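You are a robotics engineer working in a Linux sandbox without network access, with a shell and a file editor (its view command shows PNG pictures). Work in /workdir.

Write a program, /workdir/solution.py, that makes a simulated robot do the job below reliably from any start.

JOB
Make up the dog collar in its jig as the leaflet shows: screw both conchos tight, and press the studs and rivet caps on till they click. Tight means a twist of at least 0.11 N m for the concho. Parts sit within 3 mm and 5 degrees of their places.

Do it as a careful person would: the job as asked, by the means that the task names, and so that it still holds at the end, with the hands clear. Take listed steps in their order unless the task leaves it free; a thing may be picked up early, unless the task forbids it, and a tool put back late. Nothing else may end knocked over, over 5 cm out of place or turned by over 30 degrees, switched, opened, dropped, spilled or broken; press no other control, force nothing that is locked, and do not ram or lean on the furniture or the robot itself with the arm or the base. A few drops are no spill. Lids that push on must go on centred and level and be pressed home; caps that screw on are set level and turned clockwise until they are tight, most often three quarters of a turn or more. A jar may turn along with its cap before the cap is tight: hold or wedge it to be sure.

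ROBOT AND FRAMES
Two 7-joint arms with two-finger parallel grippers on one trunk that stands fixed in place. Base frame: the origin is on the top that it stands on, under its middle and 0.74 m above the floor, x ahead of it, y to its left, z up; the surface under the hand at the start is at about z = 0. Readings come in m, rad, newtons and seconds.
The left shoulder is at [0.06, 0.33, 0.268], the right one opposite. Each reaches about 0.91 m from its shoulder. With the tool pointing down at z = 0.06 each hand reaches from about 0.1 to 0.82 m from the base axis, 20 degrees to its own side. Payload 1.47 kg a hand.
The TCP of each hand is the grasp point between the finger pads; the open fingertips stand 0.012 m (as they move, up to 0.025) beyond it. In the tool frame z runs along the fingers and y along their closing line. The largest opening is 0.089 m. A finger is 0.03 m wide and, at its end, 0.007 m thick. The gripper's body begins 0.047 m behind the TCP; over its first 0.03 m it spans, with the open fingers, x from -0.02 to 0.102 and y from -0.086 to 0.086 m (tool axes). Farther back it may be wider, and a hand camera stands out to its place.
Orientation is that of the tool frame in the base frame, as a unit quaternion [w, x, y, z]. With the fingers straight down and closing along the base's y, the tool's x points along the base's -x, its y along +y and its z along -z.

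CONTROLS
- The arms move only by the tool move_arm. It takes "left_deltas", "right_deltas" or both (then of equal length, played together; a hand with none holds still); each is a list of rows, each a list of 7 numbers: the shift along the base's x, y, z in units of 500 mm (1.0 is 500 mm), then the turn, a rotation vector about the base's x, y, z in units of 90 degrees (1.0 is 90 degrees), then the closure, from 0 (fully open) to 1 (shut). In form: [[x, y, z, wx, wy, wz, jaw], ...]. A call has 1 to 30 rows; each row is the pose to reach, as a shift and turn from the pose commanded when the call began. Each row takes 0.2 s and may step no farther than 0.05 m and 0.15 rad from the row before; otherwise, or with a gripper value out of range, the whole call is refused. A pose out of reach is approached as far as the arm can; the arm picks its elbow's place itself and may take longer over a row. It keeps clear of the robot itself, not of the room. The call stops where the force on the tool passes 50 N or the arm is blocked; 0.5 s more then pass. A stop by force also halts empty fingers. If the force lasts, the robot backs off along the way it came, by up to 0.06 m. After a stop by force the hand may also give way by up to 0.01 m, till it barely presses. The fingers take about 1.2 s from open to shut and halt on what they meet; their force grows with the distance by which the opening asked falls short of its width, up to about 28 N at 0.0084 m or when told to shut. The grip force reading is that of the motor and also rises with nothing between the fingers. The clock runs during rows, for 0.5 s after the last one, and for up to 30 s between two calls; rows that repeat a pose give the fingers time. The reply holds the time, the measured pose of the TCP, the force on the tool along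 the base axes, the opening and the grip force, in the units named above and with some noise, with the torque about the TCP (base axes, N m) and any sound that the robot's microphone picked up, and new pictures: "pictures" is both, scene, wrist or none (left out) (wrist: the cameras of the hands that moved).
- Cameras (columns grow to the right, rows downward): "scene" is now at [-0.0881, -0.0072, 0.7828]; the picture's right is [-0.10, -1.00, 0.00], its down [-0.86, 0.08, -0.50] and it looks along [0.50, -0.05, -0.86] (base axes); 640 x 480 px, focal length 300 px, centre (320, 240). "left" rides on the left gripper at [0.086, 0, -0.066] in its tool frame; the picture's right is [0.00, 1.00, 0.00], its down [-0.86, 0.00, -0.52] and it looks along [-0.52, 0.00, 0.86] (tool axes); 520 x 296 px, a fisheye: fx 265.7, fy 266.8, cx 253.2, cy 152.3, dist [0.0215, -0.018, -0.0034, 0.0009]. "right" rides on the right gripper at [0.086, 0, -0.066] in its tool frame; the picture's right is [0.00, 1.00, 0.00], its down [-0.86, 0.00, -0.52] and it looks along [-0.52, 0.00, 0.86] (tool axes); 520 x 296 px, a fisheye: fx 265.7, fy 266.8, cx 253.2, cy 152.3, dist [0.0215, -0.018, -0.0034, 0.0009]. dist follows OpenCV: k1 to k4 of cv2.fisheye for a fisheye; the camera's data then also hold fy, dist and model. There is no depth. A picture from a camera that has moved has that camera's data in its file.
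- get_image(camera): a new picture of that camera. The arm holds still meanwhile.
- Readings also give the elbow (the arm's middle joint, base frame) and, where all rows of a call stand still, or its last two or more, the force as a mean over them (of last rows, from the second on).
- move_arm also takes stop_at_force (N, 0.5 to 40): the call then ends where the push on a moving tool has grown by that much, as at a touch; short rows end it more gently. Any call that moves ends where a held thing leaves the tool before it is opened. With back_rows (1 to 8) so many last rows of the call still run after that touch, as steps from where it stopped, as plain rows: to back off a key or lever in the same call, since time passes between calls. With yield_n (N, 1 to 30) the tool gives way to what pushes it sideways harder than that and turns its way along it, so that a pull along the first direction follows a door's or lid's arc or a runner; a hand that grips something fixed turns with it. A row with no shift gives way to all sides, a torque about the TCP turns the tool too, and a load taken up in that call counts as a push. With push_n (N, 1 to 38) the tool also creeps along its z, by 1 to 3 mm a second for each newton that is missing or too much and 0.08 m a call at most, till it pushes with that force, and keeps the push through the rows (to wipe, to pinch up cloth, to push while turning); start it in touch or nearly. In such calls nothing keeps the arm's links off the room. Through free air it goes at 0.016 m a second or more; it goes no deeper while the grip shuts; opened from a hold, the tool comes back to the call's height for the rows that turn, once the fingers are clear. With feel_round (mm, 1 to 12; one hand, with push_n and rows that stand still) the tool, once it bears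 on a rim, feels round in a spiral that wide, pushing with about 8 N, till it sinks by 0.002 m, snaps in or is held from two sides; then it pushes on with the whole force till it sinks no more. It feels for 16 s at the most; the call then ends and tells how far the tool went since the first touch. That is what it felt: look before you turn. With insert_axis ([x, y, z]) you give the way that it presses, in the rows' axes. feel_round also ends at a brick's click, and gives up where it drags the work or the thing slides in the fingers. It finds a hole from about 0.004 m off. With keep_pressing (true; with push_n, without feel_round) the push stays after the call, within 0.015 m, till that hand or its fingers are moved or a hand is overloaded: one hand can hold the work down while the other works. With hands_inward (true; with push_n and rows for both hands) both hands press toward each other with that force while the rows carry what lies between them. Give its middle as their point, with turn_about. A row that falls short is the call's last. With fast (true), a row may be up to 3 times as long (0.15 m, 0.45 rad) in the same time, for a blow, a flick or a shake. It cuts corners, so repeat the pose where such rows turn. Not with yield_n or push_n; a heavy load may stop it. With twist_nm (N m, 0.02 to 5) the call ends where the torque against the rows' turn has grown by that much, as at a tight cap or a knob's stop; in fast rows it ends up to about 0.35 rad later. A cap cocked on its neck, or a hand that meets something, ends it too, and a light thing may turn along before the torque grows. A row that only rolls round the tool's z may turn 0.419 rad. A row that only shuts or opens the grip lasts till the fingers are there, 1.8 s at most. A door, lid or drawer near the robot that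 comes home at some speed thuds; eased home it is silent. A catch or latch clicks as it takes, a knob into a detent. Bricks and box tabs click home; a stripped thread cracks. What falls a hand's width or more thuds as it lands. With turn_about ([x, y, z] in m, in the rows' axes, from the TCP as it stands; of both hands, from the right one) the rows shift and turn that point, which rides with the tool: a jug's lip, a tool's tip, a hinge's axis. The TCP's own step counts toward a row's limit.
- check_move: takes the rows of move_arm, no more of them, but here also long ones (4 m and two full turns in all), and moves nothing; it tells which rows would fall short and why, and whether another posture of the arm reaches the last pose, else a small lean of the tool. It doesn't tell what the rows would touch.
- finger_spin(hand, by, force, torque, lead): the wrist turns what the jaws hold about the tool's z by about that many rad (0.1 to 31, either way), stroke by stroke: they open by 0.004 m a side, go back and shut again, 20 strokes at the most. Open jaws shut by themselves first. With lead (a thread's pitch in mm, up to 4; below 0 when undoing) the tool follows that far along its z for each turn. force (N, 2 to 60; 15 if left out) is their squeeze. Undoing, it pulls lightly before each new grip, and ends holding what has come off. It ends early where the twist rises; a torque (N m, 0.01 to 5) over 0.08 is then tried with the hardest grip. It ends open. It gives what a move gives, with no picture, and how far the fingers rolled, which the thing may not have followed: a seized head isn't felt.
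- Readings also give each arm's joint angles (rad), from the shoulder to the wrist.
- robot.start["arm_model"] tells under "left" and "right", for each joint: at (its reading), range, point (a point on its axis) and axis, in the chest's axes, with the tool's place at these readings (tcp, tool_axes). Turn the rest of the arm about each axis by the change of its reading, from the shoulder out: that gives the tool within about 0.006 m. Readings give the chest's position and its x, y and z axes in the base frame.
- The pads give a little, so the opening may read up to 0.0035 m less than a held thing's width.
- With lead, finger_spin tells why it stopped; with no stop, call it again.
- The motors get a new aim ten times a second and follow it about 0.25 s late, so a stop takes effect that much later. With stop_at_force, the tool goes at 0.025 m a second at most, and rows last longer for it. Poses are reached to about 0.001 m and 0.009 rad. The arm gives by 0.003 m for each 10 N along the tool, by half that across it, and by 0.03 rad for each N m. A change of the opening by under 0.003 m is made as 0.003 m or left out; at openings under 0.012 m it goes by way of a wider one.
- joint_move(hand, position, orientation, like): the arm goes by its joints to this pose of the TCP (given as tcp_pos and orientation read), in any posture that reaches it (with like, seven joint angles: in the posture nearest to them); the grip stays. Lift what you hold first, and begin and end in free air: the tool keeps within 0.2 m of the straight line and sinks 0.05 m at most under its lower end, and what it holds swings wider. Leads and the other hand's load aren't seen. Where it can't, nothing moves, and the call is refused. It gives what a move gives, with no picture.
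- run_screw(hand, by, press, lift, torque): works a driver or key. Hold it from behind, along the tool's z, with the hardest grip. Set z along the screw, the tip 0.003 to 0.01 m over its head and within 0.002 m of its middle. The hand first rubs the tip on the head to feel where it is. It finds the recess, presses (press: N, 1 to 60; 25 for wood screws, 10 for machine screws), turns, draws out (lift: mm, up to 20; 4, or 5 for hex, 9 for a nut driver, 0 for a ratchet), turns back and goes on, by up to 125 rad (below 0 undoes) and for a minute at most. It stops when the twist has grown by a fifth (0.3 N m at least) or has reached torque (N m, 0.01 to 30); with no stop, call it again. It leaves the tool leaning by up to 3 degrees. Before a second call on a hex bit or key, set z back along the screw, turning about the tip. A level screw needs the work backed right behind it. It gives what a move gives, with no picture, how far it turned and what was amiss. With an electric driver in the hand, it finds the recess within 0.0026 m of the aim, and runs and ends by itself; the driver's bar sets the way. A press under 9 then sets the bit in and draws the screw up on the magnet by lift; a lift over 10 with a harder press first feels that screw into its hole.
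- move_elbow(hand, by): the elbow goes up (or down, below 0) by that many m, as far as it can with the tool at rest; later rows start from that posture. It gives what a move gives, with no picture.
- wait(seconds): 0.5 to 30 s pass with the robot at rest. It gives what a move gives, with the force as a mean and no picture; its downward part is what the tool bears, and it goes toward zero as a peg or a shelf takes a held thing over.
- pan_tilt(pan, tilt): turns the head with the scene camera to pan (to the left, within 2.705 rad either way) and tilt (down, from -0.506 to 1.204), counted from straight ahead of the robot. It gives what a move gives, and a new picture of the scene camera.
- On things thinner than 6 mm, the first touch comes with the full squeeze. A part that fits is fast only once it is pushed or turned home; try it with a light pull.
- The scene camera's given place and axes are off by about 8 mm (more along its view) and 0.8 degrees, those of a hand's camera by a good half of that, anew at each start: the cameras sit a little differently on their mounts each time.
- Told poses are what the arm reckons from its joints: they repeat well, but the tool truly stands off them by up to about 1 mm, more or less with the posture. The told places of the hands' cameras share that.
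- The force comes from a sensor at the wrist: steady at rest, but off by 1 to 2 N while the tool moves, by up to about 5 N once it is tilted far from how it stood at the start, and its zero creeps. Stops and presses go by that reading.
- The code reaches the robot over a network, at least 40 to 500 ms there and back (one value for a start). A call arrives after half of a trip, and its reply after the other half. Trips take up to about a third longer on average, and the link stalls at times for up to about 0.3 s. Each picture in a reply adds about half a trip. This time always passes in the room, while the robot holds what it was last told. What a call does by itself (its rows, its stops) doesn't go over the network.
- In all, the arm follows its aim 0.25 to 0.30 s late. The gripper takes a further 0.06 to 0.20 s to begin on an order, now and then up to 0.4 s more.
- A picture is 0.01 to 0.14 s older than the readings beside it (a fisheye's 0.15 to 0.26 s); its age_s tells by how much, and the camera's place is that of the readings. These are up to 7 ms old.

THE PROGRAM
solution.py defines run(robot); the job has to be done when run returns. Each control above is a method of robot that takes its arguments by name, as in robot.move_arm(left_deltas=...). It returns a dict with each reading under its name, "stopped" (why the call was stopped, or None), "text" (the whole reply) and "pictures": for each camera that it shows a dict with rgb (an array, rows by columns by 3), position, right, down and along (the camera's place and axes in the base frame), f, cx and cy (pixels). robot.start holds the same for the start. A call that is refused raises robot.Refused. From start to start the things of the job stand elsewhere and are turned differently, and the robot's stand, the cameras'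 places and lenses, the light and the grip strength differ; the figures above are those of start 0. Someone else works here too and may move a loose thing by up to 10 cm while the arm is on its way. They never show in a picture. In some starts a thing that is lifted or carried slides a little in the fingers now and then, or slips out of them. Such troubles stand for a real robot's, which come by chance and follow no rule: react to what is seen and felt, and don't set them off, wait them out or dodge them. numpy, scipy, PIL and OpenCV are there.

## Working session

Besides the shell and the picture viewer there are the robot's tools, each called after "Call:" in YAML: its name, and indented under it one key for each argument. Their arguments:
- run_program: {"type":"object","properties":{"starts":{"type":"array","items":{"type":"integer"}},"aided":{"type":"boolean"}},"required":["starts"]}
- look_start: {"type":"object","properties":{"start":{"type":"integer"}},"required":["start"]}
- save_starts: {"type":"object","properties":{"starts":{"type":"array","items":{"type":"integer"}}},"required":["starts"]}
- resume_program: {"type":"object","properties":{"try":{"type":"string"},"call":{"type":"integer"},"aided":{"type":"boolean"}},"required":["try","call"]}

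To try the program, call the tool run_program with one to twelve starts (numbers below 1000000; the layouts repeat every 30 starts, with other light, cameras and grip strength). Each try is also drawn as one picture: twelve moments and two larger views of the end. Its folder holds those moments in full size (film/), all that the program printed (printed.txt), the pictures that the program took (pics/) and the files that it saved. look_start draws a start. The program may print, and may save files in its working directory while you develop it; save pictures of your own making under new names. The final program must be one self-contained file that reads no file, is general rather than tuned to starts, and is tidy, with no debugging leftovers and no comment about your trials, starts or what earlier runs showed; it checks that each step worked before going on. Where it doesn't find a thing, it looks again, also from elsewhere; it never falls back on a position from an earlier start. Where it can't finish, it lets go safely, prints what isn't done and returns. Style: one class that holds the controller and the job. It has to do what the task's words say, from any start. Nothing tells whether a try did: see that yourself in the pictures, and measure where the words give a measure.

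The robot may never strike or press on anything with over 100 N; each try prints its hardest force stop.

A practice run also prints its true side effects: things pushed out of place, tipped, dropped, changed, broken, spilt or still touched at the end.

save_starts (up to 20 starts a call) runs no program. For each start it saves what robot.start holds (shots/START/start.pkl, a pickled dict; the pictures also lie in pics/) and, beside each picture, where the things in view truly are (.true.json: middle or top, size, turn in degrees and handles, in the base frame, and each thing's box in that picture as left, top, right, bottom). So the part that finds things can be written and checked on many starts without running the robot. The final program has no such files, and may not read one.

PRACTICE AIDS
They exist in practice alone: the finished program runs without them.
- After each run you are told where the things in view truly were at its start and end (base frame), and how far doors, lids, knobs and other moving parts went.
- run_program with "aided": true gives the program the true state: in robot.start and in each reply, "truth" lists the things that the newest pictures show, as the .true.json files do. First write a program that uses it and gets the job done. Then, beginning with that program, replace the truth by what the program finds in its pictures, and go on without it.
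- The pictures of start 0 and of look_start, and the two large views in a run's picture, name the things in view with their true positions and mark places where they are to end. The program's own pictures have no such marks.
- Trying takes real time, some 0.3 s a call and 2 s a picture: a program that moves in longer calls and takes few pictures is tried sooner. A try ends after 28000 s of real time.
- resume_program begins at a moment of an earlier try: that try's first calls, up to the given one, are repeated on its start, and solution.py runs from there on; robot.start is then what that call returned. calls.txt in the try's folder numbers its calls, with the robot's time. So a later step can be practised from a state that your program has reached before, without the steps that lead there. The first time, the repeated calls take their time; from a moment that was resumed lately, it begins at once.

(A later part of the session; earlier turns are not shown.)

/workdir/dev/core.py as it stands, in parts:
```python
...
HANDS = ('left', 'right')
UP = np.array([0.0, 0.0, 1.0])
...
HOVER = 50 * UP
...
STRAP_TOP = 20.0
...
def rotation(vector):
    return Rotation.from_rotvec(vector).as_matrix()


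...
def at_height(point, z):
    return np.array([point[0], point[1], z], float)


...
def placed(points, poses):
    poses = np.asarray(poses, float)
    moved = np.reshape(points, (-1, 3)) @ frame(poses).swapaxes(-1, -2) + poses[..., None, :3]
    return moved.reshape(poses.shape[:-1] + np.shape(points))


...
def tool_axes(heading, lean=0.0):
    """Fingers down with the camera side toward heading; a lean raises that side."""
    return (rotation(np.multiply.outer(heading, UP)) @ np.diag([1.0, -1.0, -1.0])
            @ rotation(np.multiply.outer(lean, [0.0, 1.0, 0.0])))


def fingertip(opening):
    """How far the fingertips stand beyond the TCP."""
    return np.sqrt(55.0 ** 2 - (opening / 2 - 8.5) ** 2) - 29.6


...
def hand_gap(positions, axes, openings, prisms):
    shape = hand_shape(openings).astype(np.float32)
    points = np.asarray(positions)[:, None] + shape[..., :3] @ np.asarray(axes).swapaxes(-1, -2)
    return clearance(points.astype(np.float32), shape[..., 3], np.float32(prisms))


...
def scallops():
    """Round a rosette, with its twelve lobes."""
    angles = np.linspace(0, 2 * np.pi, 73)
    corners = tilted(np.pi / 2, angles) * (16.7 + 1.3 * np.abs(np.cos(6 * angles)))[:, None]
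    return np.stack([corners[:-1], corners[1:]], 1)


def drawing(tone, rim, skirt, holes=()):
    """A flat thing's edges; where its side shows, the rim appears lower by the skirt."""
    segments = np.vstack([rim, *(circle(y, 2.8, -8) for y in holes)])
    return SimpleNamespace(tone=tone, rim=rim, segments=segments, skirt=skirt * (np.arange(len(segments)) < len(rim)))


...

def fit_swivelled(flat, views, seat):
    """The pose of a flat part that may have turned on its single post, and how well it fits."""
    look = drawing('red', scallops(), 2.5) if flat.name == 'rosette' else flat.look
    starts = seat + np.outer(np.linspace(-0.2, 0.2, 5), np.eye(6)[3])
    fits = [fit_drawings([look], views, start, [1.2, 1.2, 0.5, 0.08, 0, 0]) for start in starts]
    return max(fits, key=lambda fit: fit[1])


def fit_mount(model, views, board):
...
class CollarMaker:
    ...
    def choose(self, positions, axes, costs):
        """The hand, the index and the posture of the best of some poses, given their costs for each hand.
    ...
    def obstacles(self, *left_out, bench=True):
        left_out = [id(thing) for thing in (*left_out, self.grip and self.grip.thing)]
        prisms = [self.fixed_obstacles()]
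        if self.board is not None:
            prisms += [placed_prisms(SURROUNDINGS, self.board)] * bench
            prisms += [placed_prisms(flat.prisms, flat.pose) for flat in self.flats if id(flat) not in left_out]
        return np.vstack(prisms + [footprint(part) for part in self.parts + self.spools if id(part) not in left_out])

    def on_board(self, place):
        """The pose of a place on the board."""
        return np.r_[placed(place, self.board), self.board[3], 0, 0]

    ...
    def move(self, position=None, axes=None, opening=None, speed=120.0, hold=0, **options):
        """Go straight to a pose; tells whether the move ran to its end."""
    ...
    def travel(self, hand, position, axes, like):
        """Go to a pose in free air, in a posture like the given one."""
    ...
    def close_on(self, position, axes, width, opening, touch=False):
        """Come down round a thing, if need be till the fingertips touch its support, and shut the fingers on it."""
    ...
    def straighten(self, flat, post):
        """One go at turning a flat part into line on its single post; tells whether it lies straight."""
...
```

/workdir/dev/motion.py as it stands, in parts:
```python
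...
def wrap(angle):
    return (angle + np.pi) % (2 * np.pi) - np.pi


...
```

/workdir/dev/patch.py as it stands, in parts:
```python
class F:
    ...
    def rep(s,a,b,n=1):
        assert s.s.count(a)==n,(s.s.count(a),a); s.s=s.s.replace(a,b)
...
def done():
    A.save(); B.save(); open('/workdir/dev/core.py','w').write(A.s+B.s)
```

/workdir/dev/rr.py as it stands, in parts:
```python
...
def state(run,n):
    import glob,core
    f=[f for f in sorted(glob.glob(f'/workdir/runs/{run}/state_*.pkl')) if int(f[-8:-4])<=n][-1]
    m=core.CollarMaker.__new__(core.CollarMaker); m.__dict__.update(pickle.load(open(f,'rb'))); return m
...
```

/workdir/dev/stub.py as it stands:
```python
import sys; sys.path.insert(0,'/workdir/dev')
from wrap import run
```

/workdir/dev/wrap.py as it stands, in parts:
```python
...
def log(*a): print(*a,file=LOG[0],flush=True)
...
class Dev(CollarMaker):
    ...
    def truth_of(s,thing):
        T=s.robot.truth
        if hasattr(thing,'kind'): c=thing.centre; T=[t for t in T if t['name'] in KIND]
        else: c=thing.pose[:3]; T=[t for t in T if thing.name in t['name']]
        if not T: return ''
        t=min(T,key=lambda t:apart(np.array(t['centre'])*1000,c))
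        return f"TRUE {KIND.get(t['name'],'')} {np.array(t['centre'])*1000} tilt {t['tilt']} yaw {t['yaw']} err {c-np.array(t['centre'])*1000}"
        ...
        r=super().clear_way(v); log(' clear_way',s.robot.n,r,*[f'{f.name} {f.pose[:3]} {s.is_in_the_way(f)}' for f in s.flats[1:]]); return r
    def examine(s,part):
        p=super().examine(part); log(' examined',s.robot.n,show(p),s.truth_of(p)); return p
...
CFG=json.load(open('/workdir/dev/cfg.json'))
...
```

```bash
cd /workdir; nproc; sed -n 1375,1475p dev/core.py; sed -n 1765,1818p dev/core.py; grep -n "def close_on" -A32 dev/core.py; ls -la --time-style=full-iso runs | tail -14; for d in runs/044*; do stat -c '%w %n' $d; done
```

```text
2
        hover = position + (rise + 16) * UP + frame(self.board) @ [45 * (flat is self.strap), 0, 0]
        self.travel(hand, hover, axes, self.choose(hover[None], axes[None], {hand: 0})[2])
        for attempt in range(3):
            view = self.photograph(hover)
            guess = np.r_[view.tcp + view.tool @ grip.centre,
                          Rotation.from_matrix(view.tool @ grip.frame).as_euler('ZXY')]
            pose, quality = fit_drawings([flat.look], [view], guess, spread + attempt * np.eye(6)[2])
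            if quality > 0.5:
                grip.centre, grip.frame = (pose[:3] - view.tcp) @ view.tool, view.tool.T @ frame(pose)
            blank(view, placed(flat.look.rim[:, 0], pose))
            self.register([view])
            position, axes = tool_pose()
            axes = axes @ view.tool.T @ self.aim[1]
            self.move(at_height(position, hover[2]), axes)
            release = position + (max(grip.sink, 0) + 1) * UP
            if self.feel_onto(release, axes, position[2] + rise + 2, release[2] + 1.5):
                self.let_go()
                self.rise(position[2] + 50)
                return
        raise RuntimeError(f'the {flat.name} does not go over the posts')

    def is_seated(self, flat):
        seat = self.on_board(flat.seat)
        ends = placed(flat.look.rim[:, 0], flat.pose)
        turn = np.abs(np.angle(np.exp(1j * (flat.pose[3] - seat[3] - np.array(flat.turns))))).min()
        return (apart(flat.pose, seat) < 2.5 and flat.pose[2] < seat[2] + 2 and ends[:, 2].max() < seat[2] + 4
                and (flat.name == 'rosette' or turn < (0.012 if flat is self.strap else 0.08)))

    def is_in_the_way(self, flat):
        """Whether a flat part lies over the strap, or over the collar where the strap is to go."""
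        rim = placed(flat.look.rim[:, 0], flat.pose)
        x, y, z = np.vstack([(rim - pose[:3]) @ frame(pose)
                             for pose in (self.strap.pose, self.on_board((*COLLAR, BOARD_TOP)))]).T
        return np.any((np.abs(x) < 17) & (np.abs(y) < 201) & (z > 0))

    def clear_way(self, views):
        """One go at moving aside what a falling strap has swept along; tells whether there is nothing to move.

        Where a flat part can't be seen or gripped, the strap may be lying on it, and goes back on its rests.
        """
        def disturbed(flat):
            _, quality = fit_drawings([flat.look], views, flat.pose, flat.sway)
            return quality < 0.7 and apart(flat.pose, self.strap.pose) < 245

        unsure = [flat for flat in self.flats[1:] if self.is_in_the_way(flat) or disturbed(flat)]
        found = [bool(self.attempt(self.find_flat, flat)) for flat in unsure]
        strays = list(filter(self.is_in_the_way, compress(unsure, found)))
        resting = apart(self.strap.pose, self.on_board(self.strap.rack)) < 30
        if not strays and (resting or all(found)):
            return True
        self.take_flat(strays[0] if strays and (resting or self.attempt(self.plan_flat, strays[0])) else self.strap)
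        self.rest_flat()
        return False

    def lay(self, flat):
        """One go at laying a flat part; tells whether it is seated."""
        if self.setbacks:
            views = self.find_flat(flat)
            self.register(views)
            if flat is self.strap and not self.clear_way(views):
                return False
        if not self.is_seated(flat):
            self.take_flat(flat)
            if not self.grip.direct:
                raise RuntimeError(f'the {flat.name} needs another grip')
            self.seat_flat(flat)
            views = self.look_at(flat.pose[:3], 2)
            flat.pose, quality = fit_drawings([flat.look], views, flat.pose, flat.sway * [2.5, 2.5, 2.5, 2, 1, 0.6])
            self.register(views)
            if quality < 0.6 or not self.is_seated(flat):
                raise RuntimeError(f'the {flat.name} is not seated')
        flat.done = True
        return True

    def straighten(self, flat, post):
        """One go at turning a flat part into line on its single post; tells whether it lies straight."""
        views = self.look_at(flat.pose[:3], 3)
        self.register(views)
        pose, quality = fit_swivelled(flat, views, self.on_board(flat.seat))
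        if quality < 0.5:
            raise RuntimeError(f'the turn of the {flat.name} is not to be made out')
        turn = pose[3] - self.board[3]
        if abs(turn) < 0.05:
            return True
        width = flat.grips[0, 1]
        hole = placed([0, post.place[1] - flat.seat[1], 0], pose)
        position = at_height(hole, STRAP_TOP + 0.5 + fingertip(width))
        positions, axes = np.array([position] * 2), tool_axes(pose[3] + np.array([1, -1]) * np.pi / 2)
        gap = hand_gap(positions, axes, width + 9, self.obstacles(flat))
        hand, best, posture = self.choose(positions, axes, dict.fromkeys(HANDS, np.where(gap > 1.2, 0, np.inf)))
        self.travel(hand, position + HOVER, axes[best], posture)
        self.close_on(position, axes[best], width, width + 9)
        self.move(axes=rotation(-turn * UP) @ axes[best], hold=2)
        self.move(opening=width + 9, hold=3)
        self.move(position + HOVER, speed=80)
        return False

    # Turned parts

    def post_poses(self, post, centre, width):
        """Poses of the TCP that hold an upright part, with this middle in the tool frame, home on a post."""
    def recover(self):
        """Put down whatever is held, on a free spot or else where it is, and lift the hand clear."""
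        for _ in range(3):
            if self.grip:
                self.rise(80)
                self.attempt(self.set_down if hasattr(self.grip.thing, 'kind') else self.rest_flat)
        if self.grip:
            self.move(at_height(self.aim[0], 20), speed=25, stop_at_force=5)
            self.let_go()
        if self.hand:
            self.rise(85)

    def persist(self, step, *things, goes=10):
        """Repeat a step until it reports success."""
        self.setbacks = 0
        for _ in range(goes):
            if self.state['time'] > TIME_ALLOWED:
                break
            if self.attempt(step, *things):
                return True
            self.attempt(self.recover)
        return False

    def finish(self, post, under):
        """Fasten a post. A rosette is set straight beforehand; the tab afterwards, as it may turn under its stud."""
        if post.letter == 'B' and not post.covered:
            under[0].askew = not self.persist(self.straighten, under[0], post, goes=4)
        self.persist(self.fasten, post, goes=16)
        if post.letter == 'C' and post.done:
            under[0].askew = not self.persist(self.straighten, under[0], post, goes=6)

    def work(self):
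        """The steps in the leaflet's order, then once more those that failed or had no footing."""
        if not (self.persist(self.survey, goes=3) and self.persist(self.lay, self.strap, goes=20)):
            return
        for post in 2 * sorted(self.posts, key=lambda post: post.letter):
            if not post.done:
                under = [flat for flat in self.flats[1:] if post.letter != 'D' and apart(flat.seat, post.place) < 30]
                self.persist(self.make_room, post)
                if all(flat.done or self.persist(self.lay, flat) for flat in under):
                    self.finish(post, under)

    def run(self):
        self.work()
        if self.hand:
            self.attempt(self.rise, 100)
            self.attempt(self.park)
        missing = [thing.name for thing in self.flats + self.posts if not thing.done]
        missing += [f'straightening the {flat.name}' for flat in self.flats if flat.askew]
        print('Not done: ' + ', '.join(missing) + '.' if missing else 'The collar is made up.')


def run(robot):
    CollarMaker(robot).run()
1234:    def close_on(self, position, axes, width, opening, touch=False):
1235-        """Come down round a thing, if need be till the fingertips touch its support, and shut the fingers on it."""
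1236-        self.clicked = False
1237-        self.move(position + HOVER, axes, opening, hold=6)
1238-        self.lower(position + 13 * UP, hold=2)
1239-        self.steer(position - 1.2 * touch * UP, axes, speed=15, hold=1, stop_at_force=7)
1240-        if self.pose()[0][2] > position[2] + 2.5:
1241-            raise RuntimeError('the fingers met something on their way down')
1242-        for squeeze in [width - 6] * touch + [0]:
1243-            self.move(opening=squeeze)
1244-            if not -4 < self.width() - width < 3:
1245-                self.move(opening=opening, hold=2)
1246-                raise RuntimeError('the fingers did not close on the part as planned')
1247-
1248-    def let_go(self):
1249-        """Open the fingers a little; what they held is taken to lie below them."""
1250-        grip, self.grip = self.grip, None
1251-        position, axes = self.pose()
1252-        centre = position + axes @ grip.centre
1253-        floor = grounds(centre, self.fixed_obstacles())[-1]
1254-        if hasattr(grip.thing, 'kind'):
1255-            grip.thing.centre, grip.thing.axis = at_height(centre, floor + 8), axes @ grip.axis
1256-        else:
1257-            turned = Rotation.from_matrix(axes @ grip.frame).as_euler('ZXY')
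1258-            grip.thing.pose = np.r_[centre[:2], min(centre[2] - 2.5, floor + 10), turned[0], 0, 0]
1259-        self.move(opening=grip.width + grip.margin, hold=3)
1260-
1261-    def feel_onto(self, position, axes, above, entered):
1262-        """Lower what is held over its post, trying round about until the TCP gets below a height.
1263-
1264-        A part that has clicked, or that pulls when it is lifted, is on its post as well.
1265-        """
1266-        idle = self.force()[2]
drwxr-xr-x   4 agent agent 4096 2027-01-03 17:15:53.976272957 +0000 042_start277
drwxr-xr-x   4 agent agent 4096 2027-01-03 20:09:56.104713389 +0000 043_start271
drwxr-xr-x   4 agent agent 4096 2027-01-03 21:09:45.964864803 +0000 044_start278
drwxr-xr-x   4 agent agent 4096 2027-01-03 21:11:20.140868775 +0000 044_start279
drwxr-xr-x   4 agent agent 4096 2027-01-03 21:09:41.756864626 +0000 044_start280
drwxr-xr-x   4 agent agent 4096 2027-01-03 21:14:16.416876210 +0000 044_start281
drwxr-xr-x   4 agent agent 4096 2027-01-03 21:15:31.844879392 +0000 044_start282
drwxr-xr-x   4 agent agent 4096 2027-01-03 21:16:43.136882399 +0000 044_start283
drwxr-xr-x   4 agent agent 4096 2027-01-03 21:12:37.900872055 +0000 044_start284
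drwxr-xr-x   4 agent agent 4096 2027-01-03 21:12:22.096871389 +0000 044_start285
drwxr-xr-x   4 agent agent 4096 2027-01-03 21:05:46.660854710 +0000 044_start286
drwxr-xr-x   4 agent agent 4096 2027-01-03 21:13:22.260873926 +0000 044_start287
drwxr-xr-x   4 agent agent 4096 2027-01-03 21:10:12.132865907 +0000 044_start288
drwxr-xr-x   4 agent agent 4096 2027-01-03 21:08:14.940860964 +0000 044_start289
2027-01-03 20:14:32.084725029 +0000 runs/044_start278
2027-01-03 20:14:01.336723732 +0000 runs/044_start279
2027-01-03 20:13:19.496721968 +0000 runs/044_start280
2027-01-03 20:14:00.623257608 +0000 runs/044_start281
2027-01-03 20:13:19.508721968 +0000 runs/044_start282
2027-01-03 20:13:58.684723620 +0000 runs/044_start283
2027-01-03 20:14:33.772725100 +0000 runs/044_start284
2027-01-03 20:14:00.616723702 +0000 runs/044_start285
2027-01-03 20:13:19.592721972 +0000 runs/044_start286
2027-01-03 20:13:19.596721972 +0000 runs/044_start287
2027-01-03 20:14:30.792724975 +0000 runs/044_start288
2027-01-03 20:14:35.092725156 +0000 runs/044_start289
```

```bash
cd /workdir; sed -n 20,75p dev/core.py; sed -n 280,335p dev/core.py
```

```text
# In one move by the joints the hand strays no farther than this from the straight line.
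BOW = 175
ELBOW_SWING = 1.2
# Elbow swing, forearm roll and wrist bend from which postures are sought; a wrist bent back reaches nearer the base.
ARM_SEEDS = [(0, 0, 0.7), (0, 1.3, 1.35), (0, -1.3, 1.35), (0.8, 0, 0.7), (-0.8, 0, 0.7),
             (0, 2.9, -0.7), (0, -2.9, -0.7)]
JOINT_MARGINS = (0.1, 0.1, 0.1, 0.02, 0.02, 0.1, 0.1)
# Both arms fold up to park; the right one, with no wall beside it, then turns its shoulder away from the jig.
FOLDED = (-0.88, -0.82, 0.0, 2.64, 0.0, 1.32)
PARKING = {'left': [FOLDED], 'right': [FOLDED, (-2.4, 0.2, 0.0, 1.4, 0.0, 1.54)]}
PARKED_RADIUS = {'left': 190, 'right': 150}
CAMERA_OFFSET = np.array([0.0, -39.4, -101.6])
CAMERA_AXES = np.array([[0, 1, 0], [-0.8559, 0, -0.5172], [-0.5172, 0, 0.8559]]).T

# The jig, in the frame of its board: the buckle lies toward +y.

BOARD_SIZE = (117.5, 329.5)
BOARD_TOP = 12.0
STRAP_TOP = 20.0
COLLAR = (-70.0, 12.0)
# From the buckle on: place along the strap, letter on the leaflet, height of the tip.
POSTS = [(166, 'C', 29.0), (134, 'D', 25.3), (96, 'B', 28.0), (58, 'D', 25.3), (24, 'A', 27.5),
         (-24, 'A', 27.5), (-58, 'D', 25.3), (-96, 'B', 28.0), (-134, 'D', 25.3), (-166, 'D', 25.3)]
# By letter: what goes on the post, and the thickness of what lies under it on the strap.
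FASTENERS = {'A': ('cap', 2), 'B': ('concho', 3), 'C': ('stud', 4), 'D': ('stud', 0)}
TIGHT = 0.15
# Wooden blocks and rests: x, y, half length, half width, top.
BLOCKS = [(x, y, 4, 14, 16) for x in (-93.5, -46.5) for y in (-213, 12, 217)]
RESTS = [(83, -115, 23, 5, 22), (83, 115, 23, 5, 22), (8, 58, 16, 3, 21), (8, 92, 16, 3, 21)]
# The dark end of the collar that the strap leaves bare, in the same form; it looks much like the tab.
BARE_END = (-70, 238, 20, 26, 17)
# Whatever else stands on the board, in the form that clearance() takes.
FIXTURES = [(0, 0, 0, *BOARD_SIZE, 0, BOARD_TOP), (-70, 2, 0, 19, 300, 0, 16.5), (-70, 260, 0, 25, 32, 0, 23),
            (8, -100, 0, 0, 0, 7, 24), (8, -160, 0, 0, 0, 7, 24), (80.5, 262, 0, 7, 16, 0, 21)]
# Room left for the walls, and for the tools and boxes that stand farther along the bench.
SURROUNDINGS = [(670, 0, 0, 300, 1500, 0, 1500), (0, 1150, 0, 1500, 300, 0, 1500)] + [
    (0, side * (start + 300), 0, 600, 300, 0, top) for side in (-1, 1) for start, top in ((475, 45), (600, 120))]

# Rings of the turned things, bore first: height from the middle, radius, weight as a crease, weight as a spot.
PROFILES = {
    'stud': [(-9, 3, 0, 1), (-9, 6.8, 0.7, 0), (-2.5, 6.8, 0.4, 0), (-1, 6.8, 0, 0), (9, 1.4, 0, 2)],
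    'cap': [(-6, 3, 0, 1.5), (-6, 6.3, 0.7, 0), (0.5, 6.3, 0.3, 0), (2.5, 6.1, 0, 0), (4.6, 4.4, 0, 0),
            (5.9, 1.6, 0, 0)],
    'concho': [(-7, 3.2, 0, 1.5), (-7, 12.5, 0.7, 0), (1.7, 12.5, 0.7, 0), (3.8, 6.6, 1, 0), (6.6, 3, 0, 0)],
    'spool': [(-22, 18.5, 0, 0), (22, 18.5, 1, 0), (22, 7, 1, 0)]}
# Tilts in degrees at which they rest on a flat top, and at which they may lean on something.
RESTING_TILTS = {'stud': (0, 90, 119), 'cap': (0, 89), 'concho': (0, 90, 164, 180), 'spool': (0,)}
LEANING_TILTS = {'stud': (45, 150), 'cap': (45, 135, 180), 'concho': (33, 60, 130), 'spool': ()}
# Leans of the hand at which a part may be set down.
LEANS = np.radians(np.arange(-20, 69, 4))
# Holds on a flat part: its offset along the tool's x, the fingertips' depth below it, and the hand's lean.
# Level fingertips ride over a thin part on a bare top; their corners catch it.
HOLDS = np.array([(offset, sink, 0) for offset in (0, -9, 9) for sink in (2.5, 1.2)]
                 + [(-12.5, -0.3, 0.25), (12.5, -0.3, -0.25)])
# Offsets along the tool's x and y at which a hole is felt for.
SEARCH = [(0, 0), (1.1, 0), (-1.1, 0), (0, 1.1), (0, -1.1), (2.2, 0), (-2.2, 0),
def make_flat(name, post):
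    """A flat part that goes over the posts, with its places on the board (of its top) and the ways to grip it.

    A grip is the heading of the hand, the width, and the place of the pads along the part.
    """
    x, y = COLLAR
    quarter, eighths = np.pi / 2, np.arange(8) * np.pi / 4
    if name == 'strap':
        flat = SimpleNamespace(
            look=drawing('bright', rectangle(0, 0, 16.5, 200, 0, 10), 1.7, [place for place, _, _ in POSTS]),
            thickness=3.5, rack=(83, 0, 25.5), seat=(x, y, STRAP_TOP), turns=(0, np.pi),
            prisms=[(0, 0, 0, 16.5, 200, 0, 0)],
            grips=lattice([quarter, -quarter], [33], [0, -25, 25, -50, 50, -80, 80]))
    elif name == 'plate':
        flat = SimpleNamespace(
            look=drawing('yellow', rectangle(0, 0, 11, 36.3, 0), 1, (-24, 24)),
            thickness=2, rack=(8, 75, 23), seat=(x, y, STRAP_TOP + 2), turns=(0, np.pi),
            prisms=[(0, 0, 0, 11, 36.3, 0, 0)],
            grips=np.vstack([lattice([0, np.pi], [72.6], [0]), lattice([quarter, -quarter], [22], [0, -24, 24])]))
    elif name == 'rosette':
        flat = SimpleNamespace(
            look=drawing('red', circle(0, 17.5, 24), 2.5, [0]),
            thickness=3, rack=(8, -100 if post > 0 else -160, 24), seat=(x, y + post, STRAP_TOP + 3), turns=eighths,
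            prisms=[(0, 0, 0, 0, 0, 18, 0)], grips=lattice(eighths, [35.5], [0]))
    else:
        flat = SimpleNamespace(
            look=drawing('dark', polyline(np.array([[-11, 10], [-11, -20], [11, -20], [11, 10]]), 0, 3), 4),
            thickness=4, rack=(80.5, 262, 25), seat=(x, y + post + 10, STRAP_TOP + 4), turns=[0],
            prisms=[(0, 0, 0, 11, 20, 0, 0), (0, 15, 0, 14, 3, 0, 26)],
            grips=np.vstack([lattice([quarter, -quarter], [22], [-14]), lattice([0, np.pi], [40], [0])]))
    flat.name, flat.pose, flat.done, flat.askew = name, None, False, False
    # The changes of pose that move its rim by a millimetre.
    half_x, half_y, _ = np.abs(flat.look.rim).max((0, 1))
    flat.sway = np.array([1, 1, 1, (name != 'rosette') / half_y, 1 / half_y, 1 / half_x])
    return flat


def contour(kind, centres, axes, eye, count):
    """Segments and weights of the outline, and of the bright spots, that turned things show to an eye."""
    height, radius, crease, spot = np.array(PROFILES[kind], float).T
    outward = unit(np.c_[np.r_[-1, -np.diff(radius), 1], np.r_[0, np.diff(height), 0]])
    sight = unit(eye - centres)
    cos = np.sum(sight * axes, -1)[:, None]
    sin = np.sqrt(np.maximum(1 - cos ** 2, 1e-9))
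    near = (sight - cos * axes) / sin
    frames = np.stack([near, np.cross(axes, near), axes], 1)
    rings = np.vstack(np.multiply.outer(radius, circle(0, 1, count)) + np.outer(height, UP)[:, None, None])
    bearings = (np.arange(count) + 0.5) * 2 * np.pi / count
    facing = np.clip(0.5 + 6 * ((cos * outward[:, 0])[..., None]
                                + (sin * outward[:, 1])[..., None] * np.cos(bearings)), 0, 1)
    below, above = facing[:, :-1], facing[:, 1:]
    shown = np.abs(below - above) + below * above * crease[:, None]
    spots = np.where(height[:, None] < 0, below, above) * spot[:, None] * np.abs(cos[..., None])
    grazing = -cos * outward[1:-1, 0] / (sin * outward[1:-1, 1] + 1e-6)
    turn = np.arccos(np.clip(grazing, -1, 1))[..., None, None, None] * np.array([1, -1])[:, None, None]
    shares = np.array([[0, 1], [1, 2], [2, 3]]) / 3
```

```bash
cd /workdir; python3 - <<'E'
s=open('dev/wrap.py').read()
add='''    def straighten(s,flat,post):
        if CFG.get('skew') and not getattr(flat,'skewed',0):
            flat.skewed=1; rnd=np.random.default_rng([s.robot.n]); by=rnd.uniform(0.1,0.17)*rnd.choice([-1,1])
            pose=s.on_board(flat.seat); width=flat.grips[0,1]
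            hole=placed([0,post.place[1]-flat.seat[1],0],pose); position=at_height(hole,STRAP_TOP+0.5+fingertip(width))
            positions,axes=np.array([position]*2),tool_axes(pose[3]+np.array([1,-1])*np.pi/2)
            gap=hand_gap(positions,axes,width+9,s.obstacles(flat)); log(' SKEW',flat.name,f'{np.degrees(by):.1f}','gap',gap,s.truth_of(flat))
            hand,best,posture=s.choose(positions,axes,dict.fromkeys(HANDS,np.where(gap>1.2,0,np.inf)))
            s.travel(hand,position+HOVER,axes[best],posture); s.close_on(position,axes[best],width,width+9)
            s.move(axes=rotation(by*UP)@axes[best],hold=2); log('  F',s.state[hand+'_wrist_force'],'T',s.state[hand+'_torque']); s.move(opening=width+9,hold=3); s.move(position+HOVER,speed=80)
        f=core.fit_swivelled
        def g(*a):
            r=f(*a); log(' SWIVEL',flat.name,f'turn {np.degrees(r[0][3]-s.board[3]):.1f} q {r[1]:.2f} board {np.degrees(s.board[3]):.1f}',s.truth_of(flat)); return r
        core.fit_swivelled=g
        try: return super().straighten(flat,post)
        finally: core.fit_swivelled=f
    def examine(s,part):'''
s=s.replace("    def examine(s,part):",add,1)
open('dev/wrap.py','w').write(s)
E
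grep -n "name=f'" dev/core.py; grep -n "on post" dev/core.py
echo '{"bad":6,"time":900,"skew":1,"only":["strap","rosette","tab","stud on post 1"]}' > dev/cfg.json; cp dev/stub.py solution.py
```

```text
684:        self.posts = [SimpleNamespace(name=f'{FASTENERS[letter][0]} on post {number}', kind=FASTENERS[letter][0],
684:        self.posts = [SimpleNamespace(name=f'{FASTENERS[letter][0]} on post {number}', kind=FASTENERS[letter][0],
```

Call:
run_program:
  starts: [289,288]
  aided: true

```text
start 289: the program ran to its end; ended at 422 s after 213 calls; force stops 0; side effects: none; picture: runs/045_start289/film.png
truly, at the start (base frame, m): tan face strap middle [0.363, 0.045, 0.024], turned -90.0 degrees; brass collar plate middle [0.288, 0.12, 0.022], turned -90.0 degrees; red rosette middle [0.288, -0.055, 0.023], turned -90.0 degrees; red rosette middle [0.288, -0.115, 0.023], turned -90.0 degrees; lead ring tab middle [0.361, 0.307, 0.036], turned -90.0 degrees; rivet cap middle [0.428, 0.098, 0.006], turned 127.0 degrees; rivet cap middle [0.414, 0.134, 0.006], turned -1.0 degrees; concho middle [0.288, -0.001, 0.019], turned 90.0 degrees; concho middle [0.338, -0.185, 0.019], turned 7.0 degrees; cone stud middle [0.32, 0.312, 0.019], turned -73.0 degrees; cone stud middle [0.288, 0.29, 0.021], turned 90.0 degrees; cone stud middle [0.442, 0.222, 0.007], turned 96.0 degrees; cone stud middle [0.354, -0.296, 0.006], turned 100.0 degrees; cone stud middle [0.388, -0.229, 0.019], turned -14.0 degrees; cone stud middle [0.243, -0.275, 0.019], turned 58.0 degrees; collar leaflet middle [0.57, 0.047, 0.133], turned -89.0 degrees
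truly, at the end (base frame, m): tan face strap middle [0.209, 0.057, 0.018], turned -90.0 degrees; brass collar plate middle [0.288, 0.12, 0.022], turned -90.0 degrees; red rosette middle [0.209, 0.154, 0.021], turned -89.0 degrees; red rosette middle [0.209, -0.038, 0.021], turned -90.0 degrees; lead ring tab middle [0.21, 0.234, 0.034], turned -90.0 degrees; rivet cap middle [0.428, 0.098, 0.006], turned 127.0 degrees; rivet cap middle [0.414, 0.134, 0.006], turned -1.0 degrees; concho middle [0.288, -0.001, 0.019], turned 90.0 degrees; concho middle [0.338, -0.185, 0.019], turned 7.0 degrees; cone stud middle [0.32, 0.312, 0.019], turned -73.0 degrees; cone stud middle [0.21, 0.223, 0.033], turned 148.0 degrees; cone stud middle [0.388, -0.229, 0.019], turned -14.0 degrees; cone stud middle [0.243, -0.275, 0.019], turned 58.0 degrees; folded orange t-shirt middle [0.114, 0.816, 0.029], turned -89.0 degrees; folded orange t-shirt middle [0.131, 0.821, 0.009], turned -91.0 degrees
Setback: the fingers did not close on the part as planned.
Setback: the fingers did not close on the part as planned.
Setback: no clear route for the right arm.
Not done: plate, stud on post 2, concho on post 3, stud on post 4, cap on post 5, cap on post 6, stud on post 7, concho on post 8, stud on post 9, stud on post 10.

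start 288: the program ran to its end; ended at 582 s after 291 calls; force stops 0; side effects: none; picture: runs/045_start288/film.png
truly, at the start (base frame, m): tan face strap middle [0.363, -0.055, 0.024], turned -90.0 degrees; brass collar plate middle [0.288, 0.02, 0.022], turned -90.0 degrees; red rosette middle [0.288, -0.155, 0.023], turned -90.0 degrees; red rosette middle [0.288, -0.215, 0.023], turned -90.0 degrees; lead ring tab middle [0.361, 0.207, 0.036], turned -90.0 degrees; rivet cap middle [0.439, 0.156, 0.006], turned 66.0 degrees; rivet cap middle [0.326, -0.101, 0.018], turned -84.0 degrees; concho middle [0.418, -0.132, 0.007], turned -46.0 degrees; concho middle [0.332, -0.317, 0.019], turned -166.0 degrees; cone stud middle [0.32, 0.239, 0.019], turned -18.0 degrees; cone stud middle [0.413, 0.084, 0.009], turned -8.0 degrees; cone stud middle [0.315, -0.045, 0.019], turned 160.0 degrees; cone stud middle [0.288, -0.27, 0.021], turned 90.0 degrees; cone stud middle [0.259, -0.279, 0.019], turned -15.0 degrees; cone stud middle [0.412, -0.272, 0.007], turned 142.0 degrees; collar leaflet middle [0.556, -0.001, 0.133], turned -90.0 degrees
truly, at the end (base frame, m): tan face strap middle [0.209, -0.042, 0.018], turned -90.0 degrees; brass collar plate middle [0.288, 0.02, 0.022], turned -90.0 degrees; red rosette middle [0.21, 0.053, 0.021], turned -93.0 degrees; red rosette middle [0.211, -0.139, 0.021], turned -88.0 degrees; lead ring tab middle [0.21, 0.132, 0.034], turned -90.0 degrees; rivet cap middle [0.439, 0.156, 0.006], turned 66.0 degrees; rivet cap middle [0.326, -0.101, 0.018], turned -84.0 degrees; concho middle [0.418, -0.132, 0.007], turned -46.0 degrees; concho middle [0.332, -0.317, 0.019], turned -166.0 degrees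; cone stud middle [0.32, 0.239, 0.019], turned -105.0 degrees; cone stud middle [0.21, 0.123, 0.033], turned -93.0 degrees; cone stud middle [0.315, -0.045, 0.019], turned -114.0 degrees; cone stud middle [0.288, -0.27, 0.021], turned 90.0 degrees; cone stud middle [0.259, -0.279, 0.019], turned -104.0 degrees; cone stud middle [0.412, -0.272, 0.007], turned 142.0 degrees; collar strap middle [0.21, -0.052, 0.02], turned -90.0 degrees
Setback: the fingers did not close on the part as planned.
Setback: the fingers did not close on the part as planned.
Setback: the fingers did not close on the part as planned.
Setback: the fingers did not close on the part as planned.
Setback: the fingers did not close on the part as planned.
Setback: the fingers did not close on the part as planned.
Setback: the fingers did not close on the part as planned.
DEV ABORT
```

```bash
cd /workdir; cp dev/v3_core.txt solution.py; for d in runs/045*; do echo $d; grep -E "SKEW|SWIVEL|SETBACK|GAVE|  F |closed|END|Error|REFUSED" $d/log.txt | cut -c1-220; done
```

```text
runs/045_start288
 closed 54 right aim [363.2 -55.3  44.3] at [363.1 -55.6  44.9] x [-0.0, -1.0, 0.0] width 32.8 for 33.0
 closed 76 right aim [ 288.4 -155.3   43.1] at [ 288.9 -155.1   43.5] x [0.71, -0.71, 0.0] width 36.0 for 35.5
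 SKEW rosette -8.0 gap [10.5 10.5] TRUE  [210.  53.  21.] tilt 0 yaw -90.0 err [-0.1  0.3  2.2]
 closed 95 right aim [210.1  53.   45.1] at [209.8  53.4  47.3] x [0.0, 1.0, 0.0] width 44.0 for 35.5
!! SETBACK 95 straighten close_on close_on the fingers did not close on the part as planned
 SWIVEL rosette turn -2.3 q 0.96 board -0.1 TRUE  [209.  54.  21.] tilt 0 yaw -92.0 err [ 1.1 -1.2  2. ]
 closed 112 left aim [ 288.4 -214.9   43.1] at [ 288.1 -214.7   42.8] x [0.71, 0.71, 0.0] width 36.0 for 35.5
 SKEW rosette -9.1 gap [10.5 10.5] TRUE  [ 210. -140.   21.] tilt 0 yaw -90.0 err [-0.5  0.3  1.4]
 closed 131 left aim [ 209.8 -139.1   45.1] at [ 203.6 -141.4   48.5] x [0.0, -1.0, 0.0] width 44.0 for 35.5
!! SETBACK 131 straighten close_on close_on the fingers did not close on the part as planned
 SWIVEL rosette turn -19.7 q 1.05 board 0.1 TRUE  [ 211. -139.   21.] tilt 0 yaw -80.0 err [-0.9  0.3  2. ]
 closed 144 left aim [ 211.1 -139.1   45.1] at [ 210.5 -139.7   47.1] x [0.34, 0.94, 0.0] width 44.0 for 35.5
!! SETBACK 144 straighten straighten close_on close_on the fingers did not close on the part as planned
 SWIVEL rosette turn -20.7 q 1.06 board 0.1 TRUE  [ 210. -139.   21.] tilt 0 yaw -81.0 err [-0.1  0.1  2. ]
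 closed 157 left aim [ 210.3 -138.8   45.1] at [ 210.1 -139.2   47.1] x [-0.35, -0.94, 0.0] width 44.0 for 35.5
!! SETBACK 157 straighten straighten close_on close_on the fingers did not close on the part as planned
 SWIVEL rosette turn 8.0 q 1.08 board 0.1 TRUE  [ 210. -139.   21.] tilt 0 yaw -82.0 err [-0.3  0.2  2. ]
 closed 170 left aim [ 209.8 -138.7   45.1] at [ 210.  -139.9   47.2] x [0.14, -0.99, 0.0] width 44.0 for 35.5
!! SETBACK 170 straighten straighten close_on close_on the fingers did not close on the part as planned
!! GAVE UP rosette concho on post 8
 closed 181 right aim [359.6 194.3  43.8] at [359.7 194.4  43.3] x [0.0, 1.0, 0.0] width 22.0 for 22.0
 closed 206 right aim [422.   83.2  26.5] at [422.   83.5  26.7] x [-1.0, 0.08, 0.0] width 14.0 for 13.6
 SKEW tab -7.7 gap [5.3 5.3] TRUE  [209. 132.  34.] tilt 0 yaw -90.0 err [  1.4   0.7 -10. ]
 closed 232 right aim [210.3 122.7  45.8] at [210.5 122.7  45.9] x [0.01, 1.0, 0.0] width 22.0 for 22.0
  F [0.2, -1.6, 0.0] T [0.06, -0.02, 0.0]
 SWIVEL tab turn -7.7 q 1.01 board -0.2 TRUE  [211. 132.  34.] tilt 0 yaw -98.0 err [ -0.9   1.  -10. ]
 closed 246 right aim [210.4 122.2  45.8] at [210.6 122.4  45.8] x [0.14, 0.99, 0.0] width 22.0 for 22.0
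 SWIVEL tab turn -0.1 q 1.11 board -0.2 TRUE  [210. 132.  34.] tilt 0 yaw -90.0 err [  0.2   0.9 -10. ]
 SWIVEL rosette turn -2.7 q 0.97 board -0.1 TRUE  [210.  53.  21.] tilt 0 yaw -93.0 err [-0.2 -0.2  2. ]
 SWIVEL rosette turn 4.8 q 0.98 board -0.0 TRUE  [ 210. -138.   21.] tilt 0 yaw -85.0 err [-0.1 -1.2  2. ]
 closed 277 left aim [ 210.2 -138.8   45.1] at [ 210.1 -139.4   47.3] x [0.08, -1.0, 0.0] width 44.0 for 35.5
!! SETBACK 277 straighten straighten close_on close_on the fingers did not close on the part as planned
 SWIVEL rosette turn 3.2 q 1.07 board 0.2 TRUE  [ 210. -139.   21.] tilt 0 yaw -86.0 err [-0.2  0.2  2. ]
 closed 290 left aim [ 209.9 -139.1   45.1] at [ 210.4 -138.7   45.3] x [0.06, -1.0, 0.0] width 44.0 for 35.5
!! SETBACK 290 straighten straighten close_on close_on the fingers did not close on the part as planned
END 291 582.0 153.520246469
runs/045_start289
 closed 54 right aim [362.8  44.9  44.3] at [363.2  45.3  44.1] x [0.0, 1.0, 0.0] width 32.9 for 33.0
 closed 73 right aim [287.9 -55.2  43.1] at [287.8 -55.2  43.7] x [1.0, 0.0, 0.0] width 36.0 for 35.5
 SKEW rosette -8.2 gap [10.5 10.5] TRUE  [210. 153.  21.] tilt 0 yaw -90.0 err [-0.7 -0.   1.9]
 closed 92 right aim [209.7 152.6  45.1] at [209.9 152.6  45.3] x [-0.0, 1.0, 0.0] width 43.9 for 35.5
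!! SETBACK 92 straighten close_on close_on the fingers did not close on the part as planned
 SWIVEL rosette turn -0.2 q 1.00 board 0.2 TRUE  [209. 153.  21.] tilt 0 yaw -90.0 err [ 0.1 -0.5  2. ]
 closed 105 right aim [ 288.  -115.1   43.1] at [ 288.  -116.    43.3] x [0.0, -1.0, 0.0] width 36.0 for 35.5
 SKEW rosette 9.5 gap [10.5 10.5] TRUE  [210. -38.  21.] tilt 0 yaw -91.0 err [-0.3 -0.1  2. ]
 closed 124 right aim [209.1 -38.6  45.1] at [209.6 -38.5  46.9] x [-0.0, -1.0, 0.0] width 43.9 for 35.5
!! SETBACK 124 straighten close_on close_on the fingers did not close on the part as planned
 SWIVEL rosette turn 0.5 q 0.97 board -0.2 TRUE  [209. -38.  21.] tilt 0 yaw -89.0 err [-0.3 -0.6  2. ]
 closed 137 right aim [360.8 293.1  43.8] at [361.  293.3  43.8] x [-0.01, 1.0, 0.0] width 22.1 for 22.0
 closed 165 right aim [288.  289.7  38.5] at [288.2 289.7  38.7] x [0.84, 0.54, 0.0] width 13.9 for 13.6
 SKEW tab -5.8 gap [5.3 5.3] TRUE  [210. 234.  34.] tilt 0 yaw -90.0 err [ -0.2  -1.4 -10. ]
   REFUSED 185 joint_move it found no way there; nothing moved
   REFUSED 186 joint_move it found no way there; nothing moved
   REFUSED 188 joint_move it found no way there; nothing moved
   REFUSED 189 joint_move it found no way there; nothing moved
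   REFUSED 191 joint_move it found no way there; nothing moved
!! SETBACK 191 straighten travel no clear route for the right arm
 SWIVEL tab turn 0.4 q 1.17 board -0.5 TRUE  [210. 234.  34.] tilt 0 yaw -90.0 err [ -0.5  -1.3 -10. ]
 SWIVEL rosette turn 1.3 q 0.99 board 0.0 TRUE  [209. 154.  21.] tilt 0 yaw -89.0 err [ 0.4 -1.2  2. ]
 SWIVEL rosette turn 0.6 q 0.99 board 0.0 TRUE  [209. -38.  21.] tilt 0 yaw -90.0 err [ 0.3 -1.1  2. ]
END 213 421.8 106.625839685
```

```bash
cd /workdir; grep -n "barred" dev/core.py; grep -n "def choose" -A42 dev/core.py; grep -n "def travel" -A52 dev/core.py; grep -n "def fingertip" -A6 dev/core.py; cat dev/patch.py; sed -n '/SKEW tab/,$p' runs/045_start289/log.txt | cut -c1-200 | head -20
```

```text
688:        self.parts, self.spools, self.troubles, self.barred = [], [], [], []
772:            awkward += sum(5 * (np.abs(found - posture)[:, :6].max(1) < 0.3) for posture in self.barred)
915:        self.barred.append(posture)
794:    def choose(self, positions, axes, costs):
795-        """The hand, the index and the posture of the best of some poses, given their costs for each hand.
796-
797-        After setbacks, chance has a say, so that what failed is not done the same way again.
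798-        """
799-        best = (np.inf,)
800-        for hand in sorted(costs, key=lambda hand: hand != self.hand):
801-            cost = costs[hand] + self.random.exponential(0.01 + 0.4 * self.setbacks, len(positions))
802-            cost += 1.5 * (hand != self.hand)
803-            order = np.argsort(cost)[:480]
804-            for batch in np.array_split(order, 1 + len(order) // 80):
805-                batch = batch[cost[batch] < best[0] - 0.3]
806-                if not len(batch):
807-                    break
808-                postures, awkward = self.postures(hand, positions[batch], axes[batch])
809-                total = cost[batch] + 2 * awkward + 0.3 * np.abs(np.nan_to_num(postures) - self.joints(hand)).max(1)
810-                if total.min() < best[0]:
811-                    best = total.min(), hand, batch[total.argmin()], postures[total.argmin()]
812-        if not np.isfinite(best[0]):
813-            raise RuntimeError('no hand can get there')
814-        return best[1:]
815-
816-    # What is where
817-
818-    def fixed_obstacles(self):
819-        """The table, the robot's own bases, the leaflet and the jig."""
820-        prisms = [[(0, 0, 0, 2000, 2000, 0, 0), (10, 0, 0, 0, 0, 38, 800)],
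821-                  [(*self.shoulder(hand)[:2], 0, 0, 0, *size) for hand in HANDS for size in ((65, 330), (76, 28))]]
822-        if self.board is not None:
823-            card = [(114 + 159 * share, 0, 0, 120, 222, 0, 265 * (share + 1 / 16)) for share in np.arange(16) / 16]
824-            jig = FIXTURES + [(x, y, 0, length, width, 0, top) for x, y, length, width, top in BLOCKS + RESTS]
825-            jig += [(*post.place[:2], 0, 0, 0, 2.5, post.place[2]) for post in self.posts]
826-            jig += [(*post.place[:2], 0, 0, 0, PROFILES[post.kind][1][1], post.seat - 2 * PROFILES[post.kind][0][0])
827-                    for post in self.posts if post.covered]
828-            prisms += [placed_prisms(card, self.leaflet * [1, 1, 1, 1, 0, 0]), placed_prisms(jig, self.board)]
829-        return np.vstack(prisms)
830-
831-    def obstacles(self, *left_out, bench=True):
832-        left_out = [id(thing) for thing in (*left_out, self.grip and self.grip.thing)]
833-        prisms = [self.fixed_obstacles()]
834-        if self.board is not None:
835-            prisms += [placed_prisms(SURROUNDINGS, self.board)] * bench
836-            prisms += [placed_prisms(flat.prisms, flat.pose) for flat in self.flats if id(flat) not in left_out]
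892:    def travel(self, hand, position, axes, like):
893-        """Go to a pose in free air, in a posture like the given one."""
894-        if hand != self.hand:
895-            if self.hand:
896-                self.park()
897-            self.take_over(hand)
898-            self.pass_through(PARKING[hand][:-1])
899-        posture = self.solve(hand, position[None], axes[None], [like])[0]
900-        if np.isnan(posture).any():
901-            raise RuntimeError(f'out of the reach of the {hand} arm')
902-        stations, refused = self.stations(posture), []
903-        for _ in range(5):
904-            stations[0] = self.joints(hand)
905-            legs = self.route(stations, refused)
906-            if not legs:
907-                break
908-            try:
909-                for leg in legs:
910-                    self.swing(leg)
911-                self.aim = position, axes
912-                return
913-            except self.robot.Refused:
914-                refused += [leg[[0, -1]], [self.joints(hand), leg[-1]]]
915-        self.barred.append(posture)
916-        raise RuntimeError(f'no clear route for the {hand} arm')
917-
918-    def route(self, stations, refused):
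919-        """The legs of the shortest clear way from the first station to the second, each a run of postures.
920-
921-        A leg is checked when a way would use it, and pays a toll if it is tight. Where the forearm rolls over
922-        or the hand swings wide, the arm may dip on a way of its own, so such legs are best made high up.
923-        """
924-        prisms = self.obstacles()
925-
926-        def gap(postures):
927-            tcp, tool, _, _ = self.kinematics(self.hand, postures)
928-            gaps = [hand_gap(tcp, tool, self.width(), prisms), self.forearm_gap(self.hand, postures, prisms)]
929-            if self.grip:
930-                gaps.append(clearance(tcp[:, None] + self.grip.load @ tool.swapaxes(1, 2), 3.0, prisms))
931-            return np.min(gaps)
932-
933-        def toll(leg):
934-            room, path = gap(leg), self.kinematics(self.hand, leg)[0]
935-            if room < min(3, margin) or any(np.abs(leg[[0, -1]] - ends).max() < 0.2 for ends in refused):
936-                return np.inf
937-            rolls, low = np.ptp(leg[:, 4]) > 0.8, path[[0, -1], 2].min() < 125
938-            return 20 * (room < margin) + 12 * (low and (rolls or bow(path) > 100)) + 6 * (rolls and bow(path) > BOW)
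939-
940-        margin, checked = min(12.0, gap(stations[:2]) - 2), set()
941-        lengths = 0.6 + np.linalg.norm(stations[:, None] - stations, axis=2)
942-        while True:
943-            onward, stops = dijkstra(lengths, indices=1, return_predecessors=True)[1], [0]
944-            while onward[stops[-1]] >= 0:
145:def fingertip(opening):
146-    """How far the fingertips stand beyond the TCP."""
147-    return np.sqrt(55.0 ** 2 - (opening / 2 - 8.5) ** 2) - 29.6
148-
149-
150-def finger_corner(opening, lean):
151-    """How far the fingers of a leaning hand reach below the TCP."""
class F:
    def __init__(s,p): s.p=p; s.s=open(p).read()
    def rep(s,a,b,n=1):
        assert s.s.count(a)==n,(s.s.count(a),a); s.s=s.s.replace(a,b)
    def span(s,a,b,new):
        i=s.s.index(a); j=s.s.index(b,i) if b else len(s.s); s.s=s.s[:i]+new+s.s[j:]
    def save(s): open(s.p,'w').write(s.s)
A=F('/workdir/dev/core_a.py'); B=F('/workdir/dev/core_b.py')
def done():
    A.save(); B.save(); open('/workdir/dev/core.py','w').write(A.s+B.s)
 SKEW tab -5.8 gap [5.3 5.3] TRUE  [210. 234.  34.] tilt 0 yaw -90.0 err [ -0.2  -1.4 -10. ]
   REFUSED 185 joint_move it found no way there; nothing moved
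   REFUSED 186 joint_move it found no way there; nothing moved
   REFUSED 188 joint_move it found no way there; nothing moved
   REFUSED 189 joint_move it found no way there; nothing moved
   REFUSED 191 joint_move it found no way there; nothing moved
!! SETBACK 191 straighten travel no clear route for the right arm
== 191 t=375 cpu=101 straighten tab stud on post 1
    fit bright 3 q 1.06 moved [-1.3 -0.3  0.2] [-0.3  0.   0. ]
 register 197 [277.8  44.1   0. ] [-0.5  0.   0. ] change [-1.3 -0.3  0. ] [-0.3  0.   0. ]
    fit dark 3 q 1.16 moved [ 1.   1.  -0.6] [11.6  0.   0. ]
    fit dark 3 q 1.17 moved [ 1.   1.  -0.6] [6. 0. 0.]
    fit dark 3 q 1.17 moved [ 1.   1.  -0.6] [0.4 0.  0. ]
    fit dark 3 q 1.17 moved [ 1.   1.  -0.6] [-5.3  0.   0. ]
    fit dark 3 q 1.17 moved [ 1.   1.  -0.6] [-11.1   0.    0. ]
 SWIVEL tab turn 0.4 q 1.17 board -0.5 TRUE  [210. 234.  34.] tilt 0 yaw -90.0 err [ -0.5  -1.3 -10. ]
== 197 t=392 cpu=103 straighten rosette concho on post 3
    fit bright 3 q 0.83 moved [1.6 0.8 0.3] [0.5 0.  0. ]
 register 203 [279.4  44.9   0. ] [0. 0. 0.] change [1.6 0.8 0. ] [0.5 0.  0. ]
    fit red 3 q 0.98 moved [ 0.   0.5 -0.2] [12.9  0.   0. ]
```

```bash
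cd /workdir; cat > dev/p_tmp.py <<'E'
from patch import *
for X in (A,B):
    if 'def fit_swivelled' in X.s:
        X.rep("""    look = drawing('red', scallops(), 2.5) if flat.name == 'rosette' else flat.look
""","""    look, period = (drawing('red', scallops(), 2.5), np.pi / 6) if flat.name == 'rosette' else (flat.look, 2 * np.pi)
""")
        X.rep("""    return max(fits, key=lambda fit: fit[1])

""" if X.s.count("    return max(fits, key=lambda fit: fit[1])\n\n")==1 else None,"""    pose, quality = max(fits, key=lambda fit: fit[1])
    pose[3] -= period * np.round((pose[3] - seat[3]) / period)
    return pose, quality

""")
B.rep("""        if abs(turn) < 0.05:
            return True
        width = flat.grips[0, 1]
""","""        if abs(turn) < 0.045:
            return True
        width, heading, sink = flat.grips[0, 1], pose[3], -0.5
        if flat.name == 'rosette':
            # It is too thin to be pinched on the strap; beside the strap the fingers have room for a small turn.
            turn = np.clip(turn, -0.13, 0.13)
            heading, sink = self.board[3] + turn / 2, 2.0
""")
B.rep("STRAP_TOP + 0.5 + fingertip(width))","STRAP_TOP - sink + fingertip(width))")
B.rep("tool_axes(pose[3] + np.array([1, -1]) * np.pi / 2)","tool_axes(heading + np.array([1, -1]) * np.pi / 2)")
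done()
E
dev/py p_tmp.py; python3 - <<'E'
s=open('/workdir/dev/wrap.py').read()
s=s.replace("pose=s.on_board(flat.seat); width=flat.grips[0,1]\n","pose=s.on_board(flat.seat); width=flat.grips[0,1]; ros=flat.name=='rosette'; by=np.clip(by,-0.13,0.13) if ros else by; pose[3]-=ros*by/2\n")
s=s.replace("STRAP_TOP+0.5+fingertip","STRAP_TOP+0.5-2.5*ros+fingertip")
open('/workdir/dev/wrap.py','w').write(s)
E
grep -n "def fit_swivelled" -A9 dev/core.py; awk 'length>120' dev/core.py
echo '{"bad":6,"time":900,"skew":1,"only":["strap","rosette","concho on post 3","concho on post 8"]}' > dev/cfg.json; cp dev/stub.py solution.py
```

```text
543:def fit_swivelled(flat, views, seat):
544-    """The pose of a flat part that may have turned on its single post, and how well it fits."""
545-    look, period = (drawing('red', scallops(), 2.5), np.pi / 6) if flat.name == 'rosette' else (flat.look, 2 * np.pi)
546-    starts = seat + np.outer(np.linspace(-0.2, 0.2, 5), np.eye(6)[3])
547-    fits = [fit_drawings([look], views, start, [1.2, 1.2, 0.5, 0.08, 0, 0]) for start in starts]
548-    pose, quality = max(fits, key=lambda fit: fit[1])
549-    pose[3] -= period * np.round((pose[3] - seat[3]) / period)
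550-    return pose, quality
551-
552-
```

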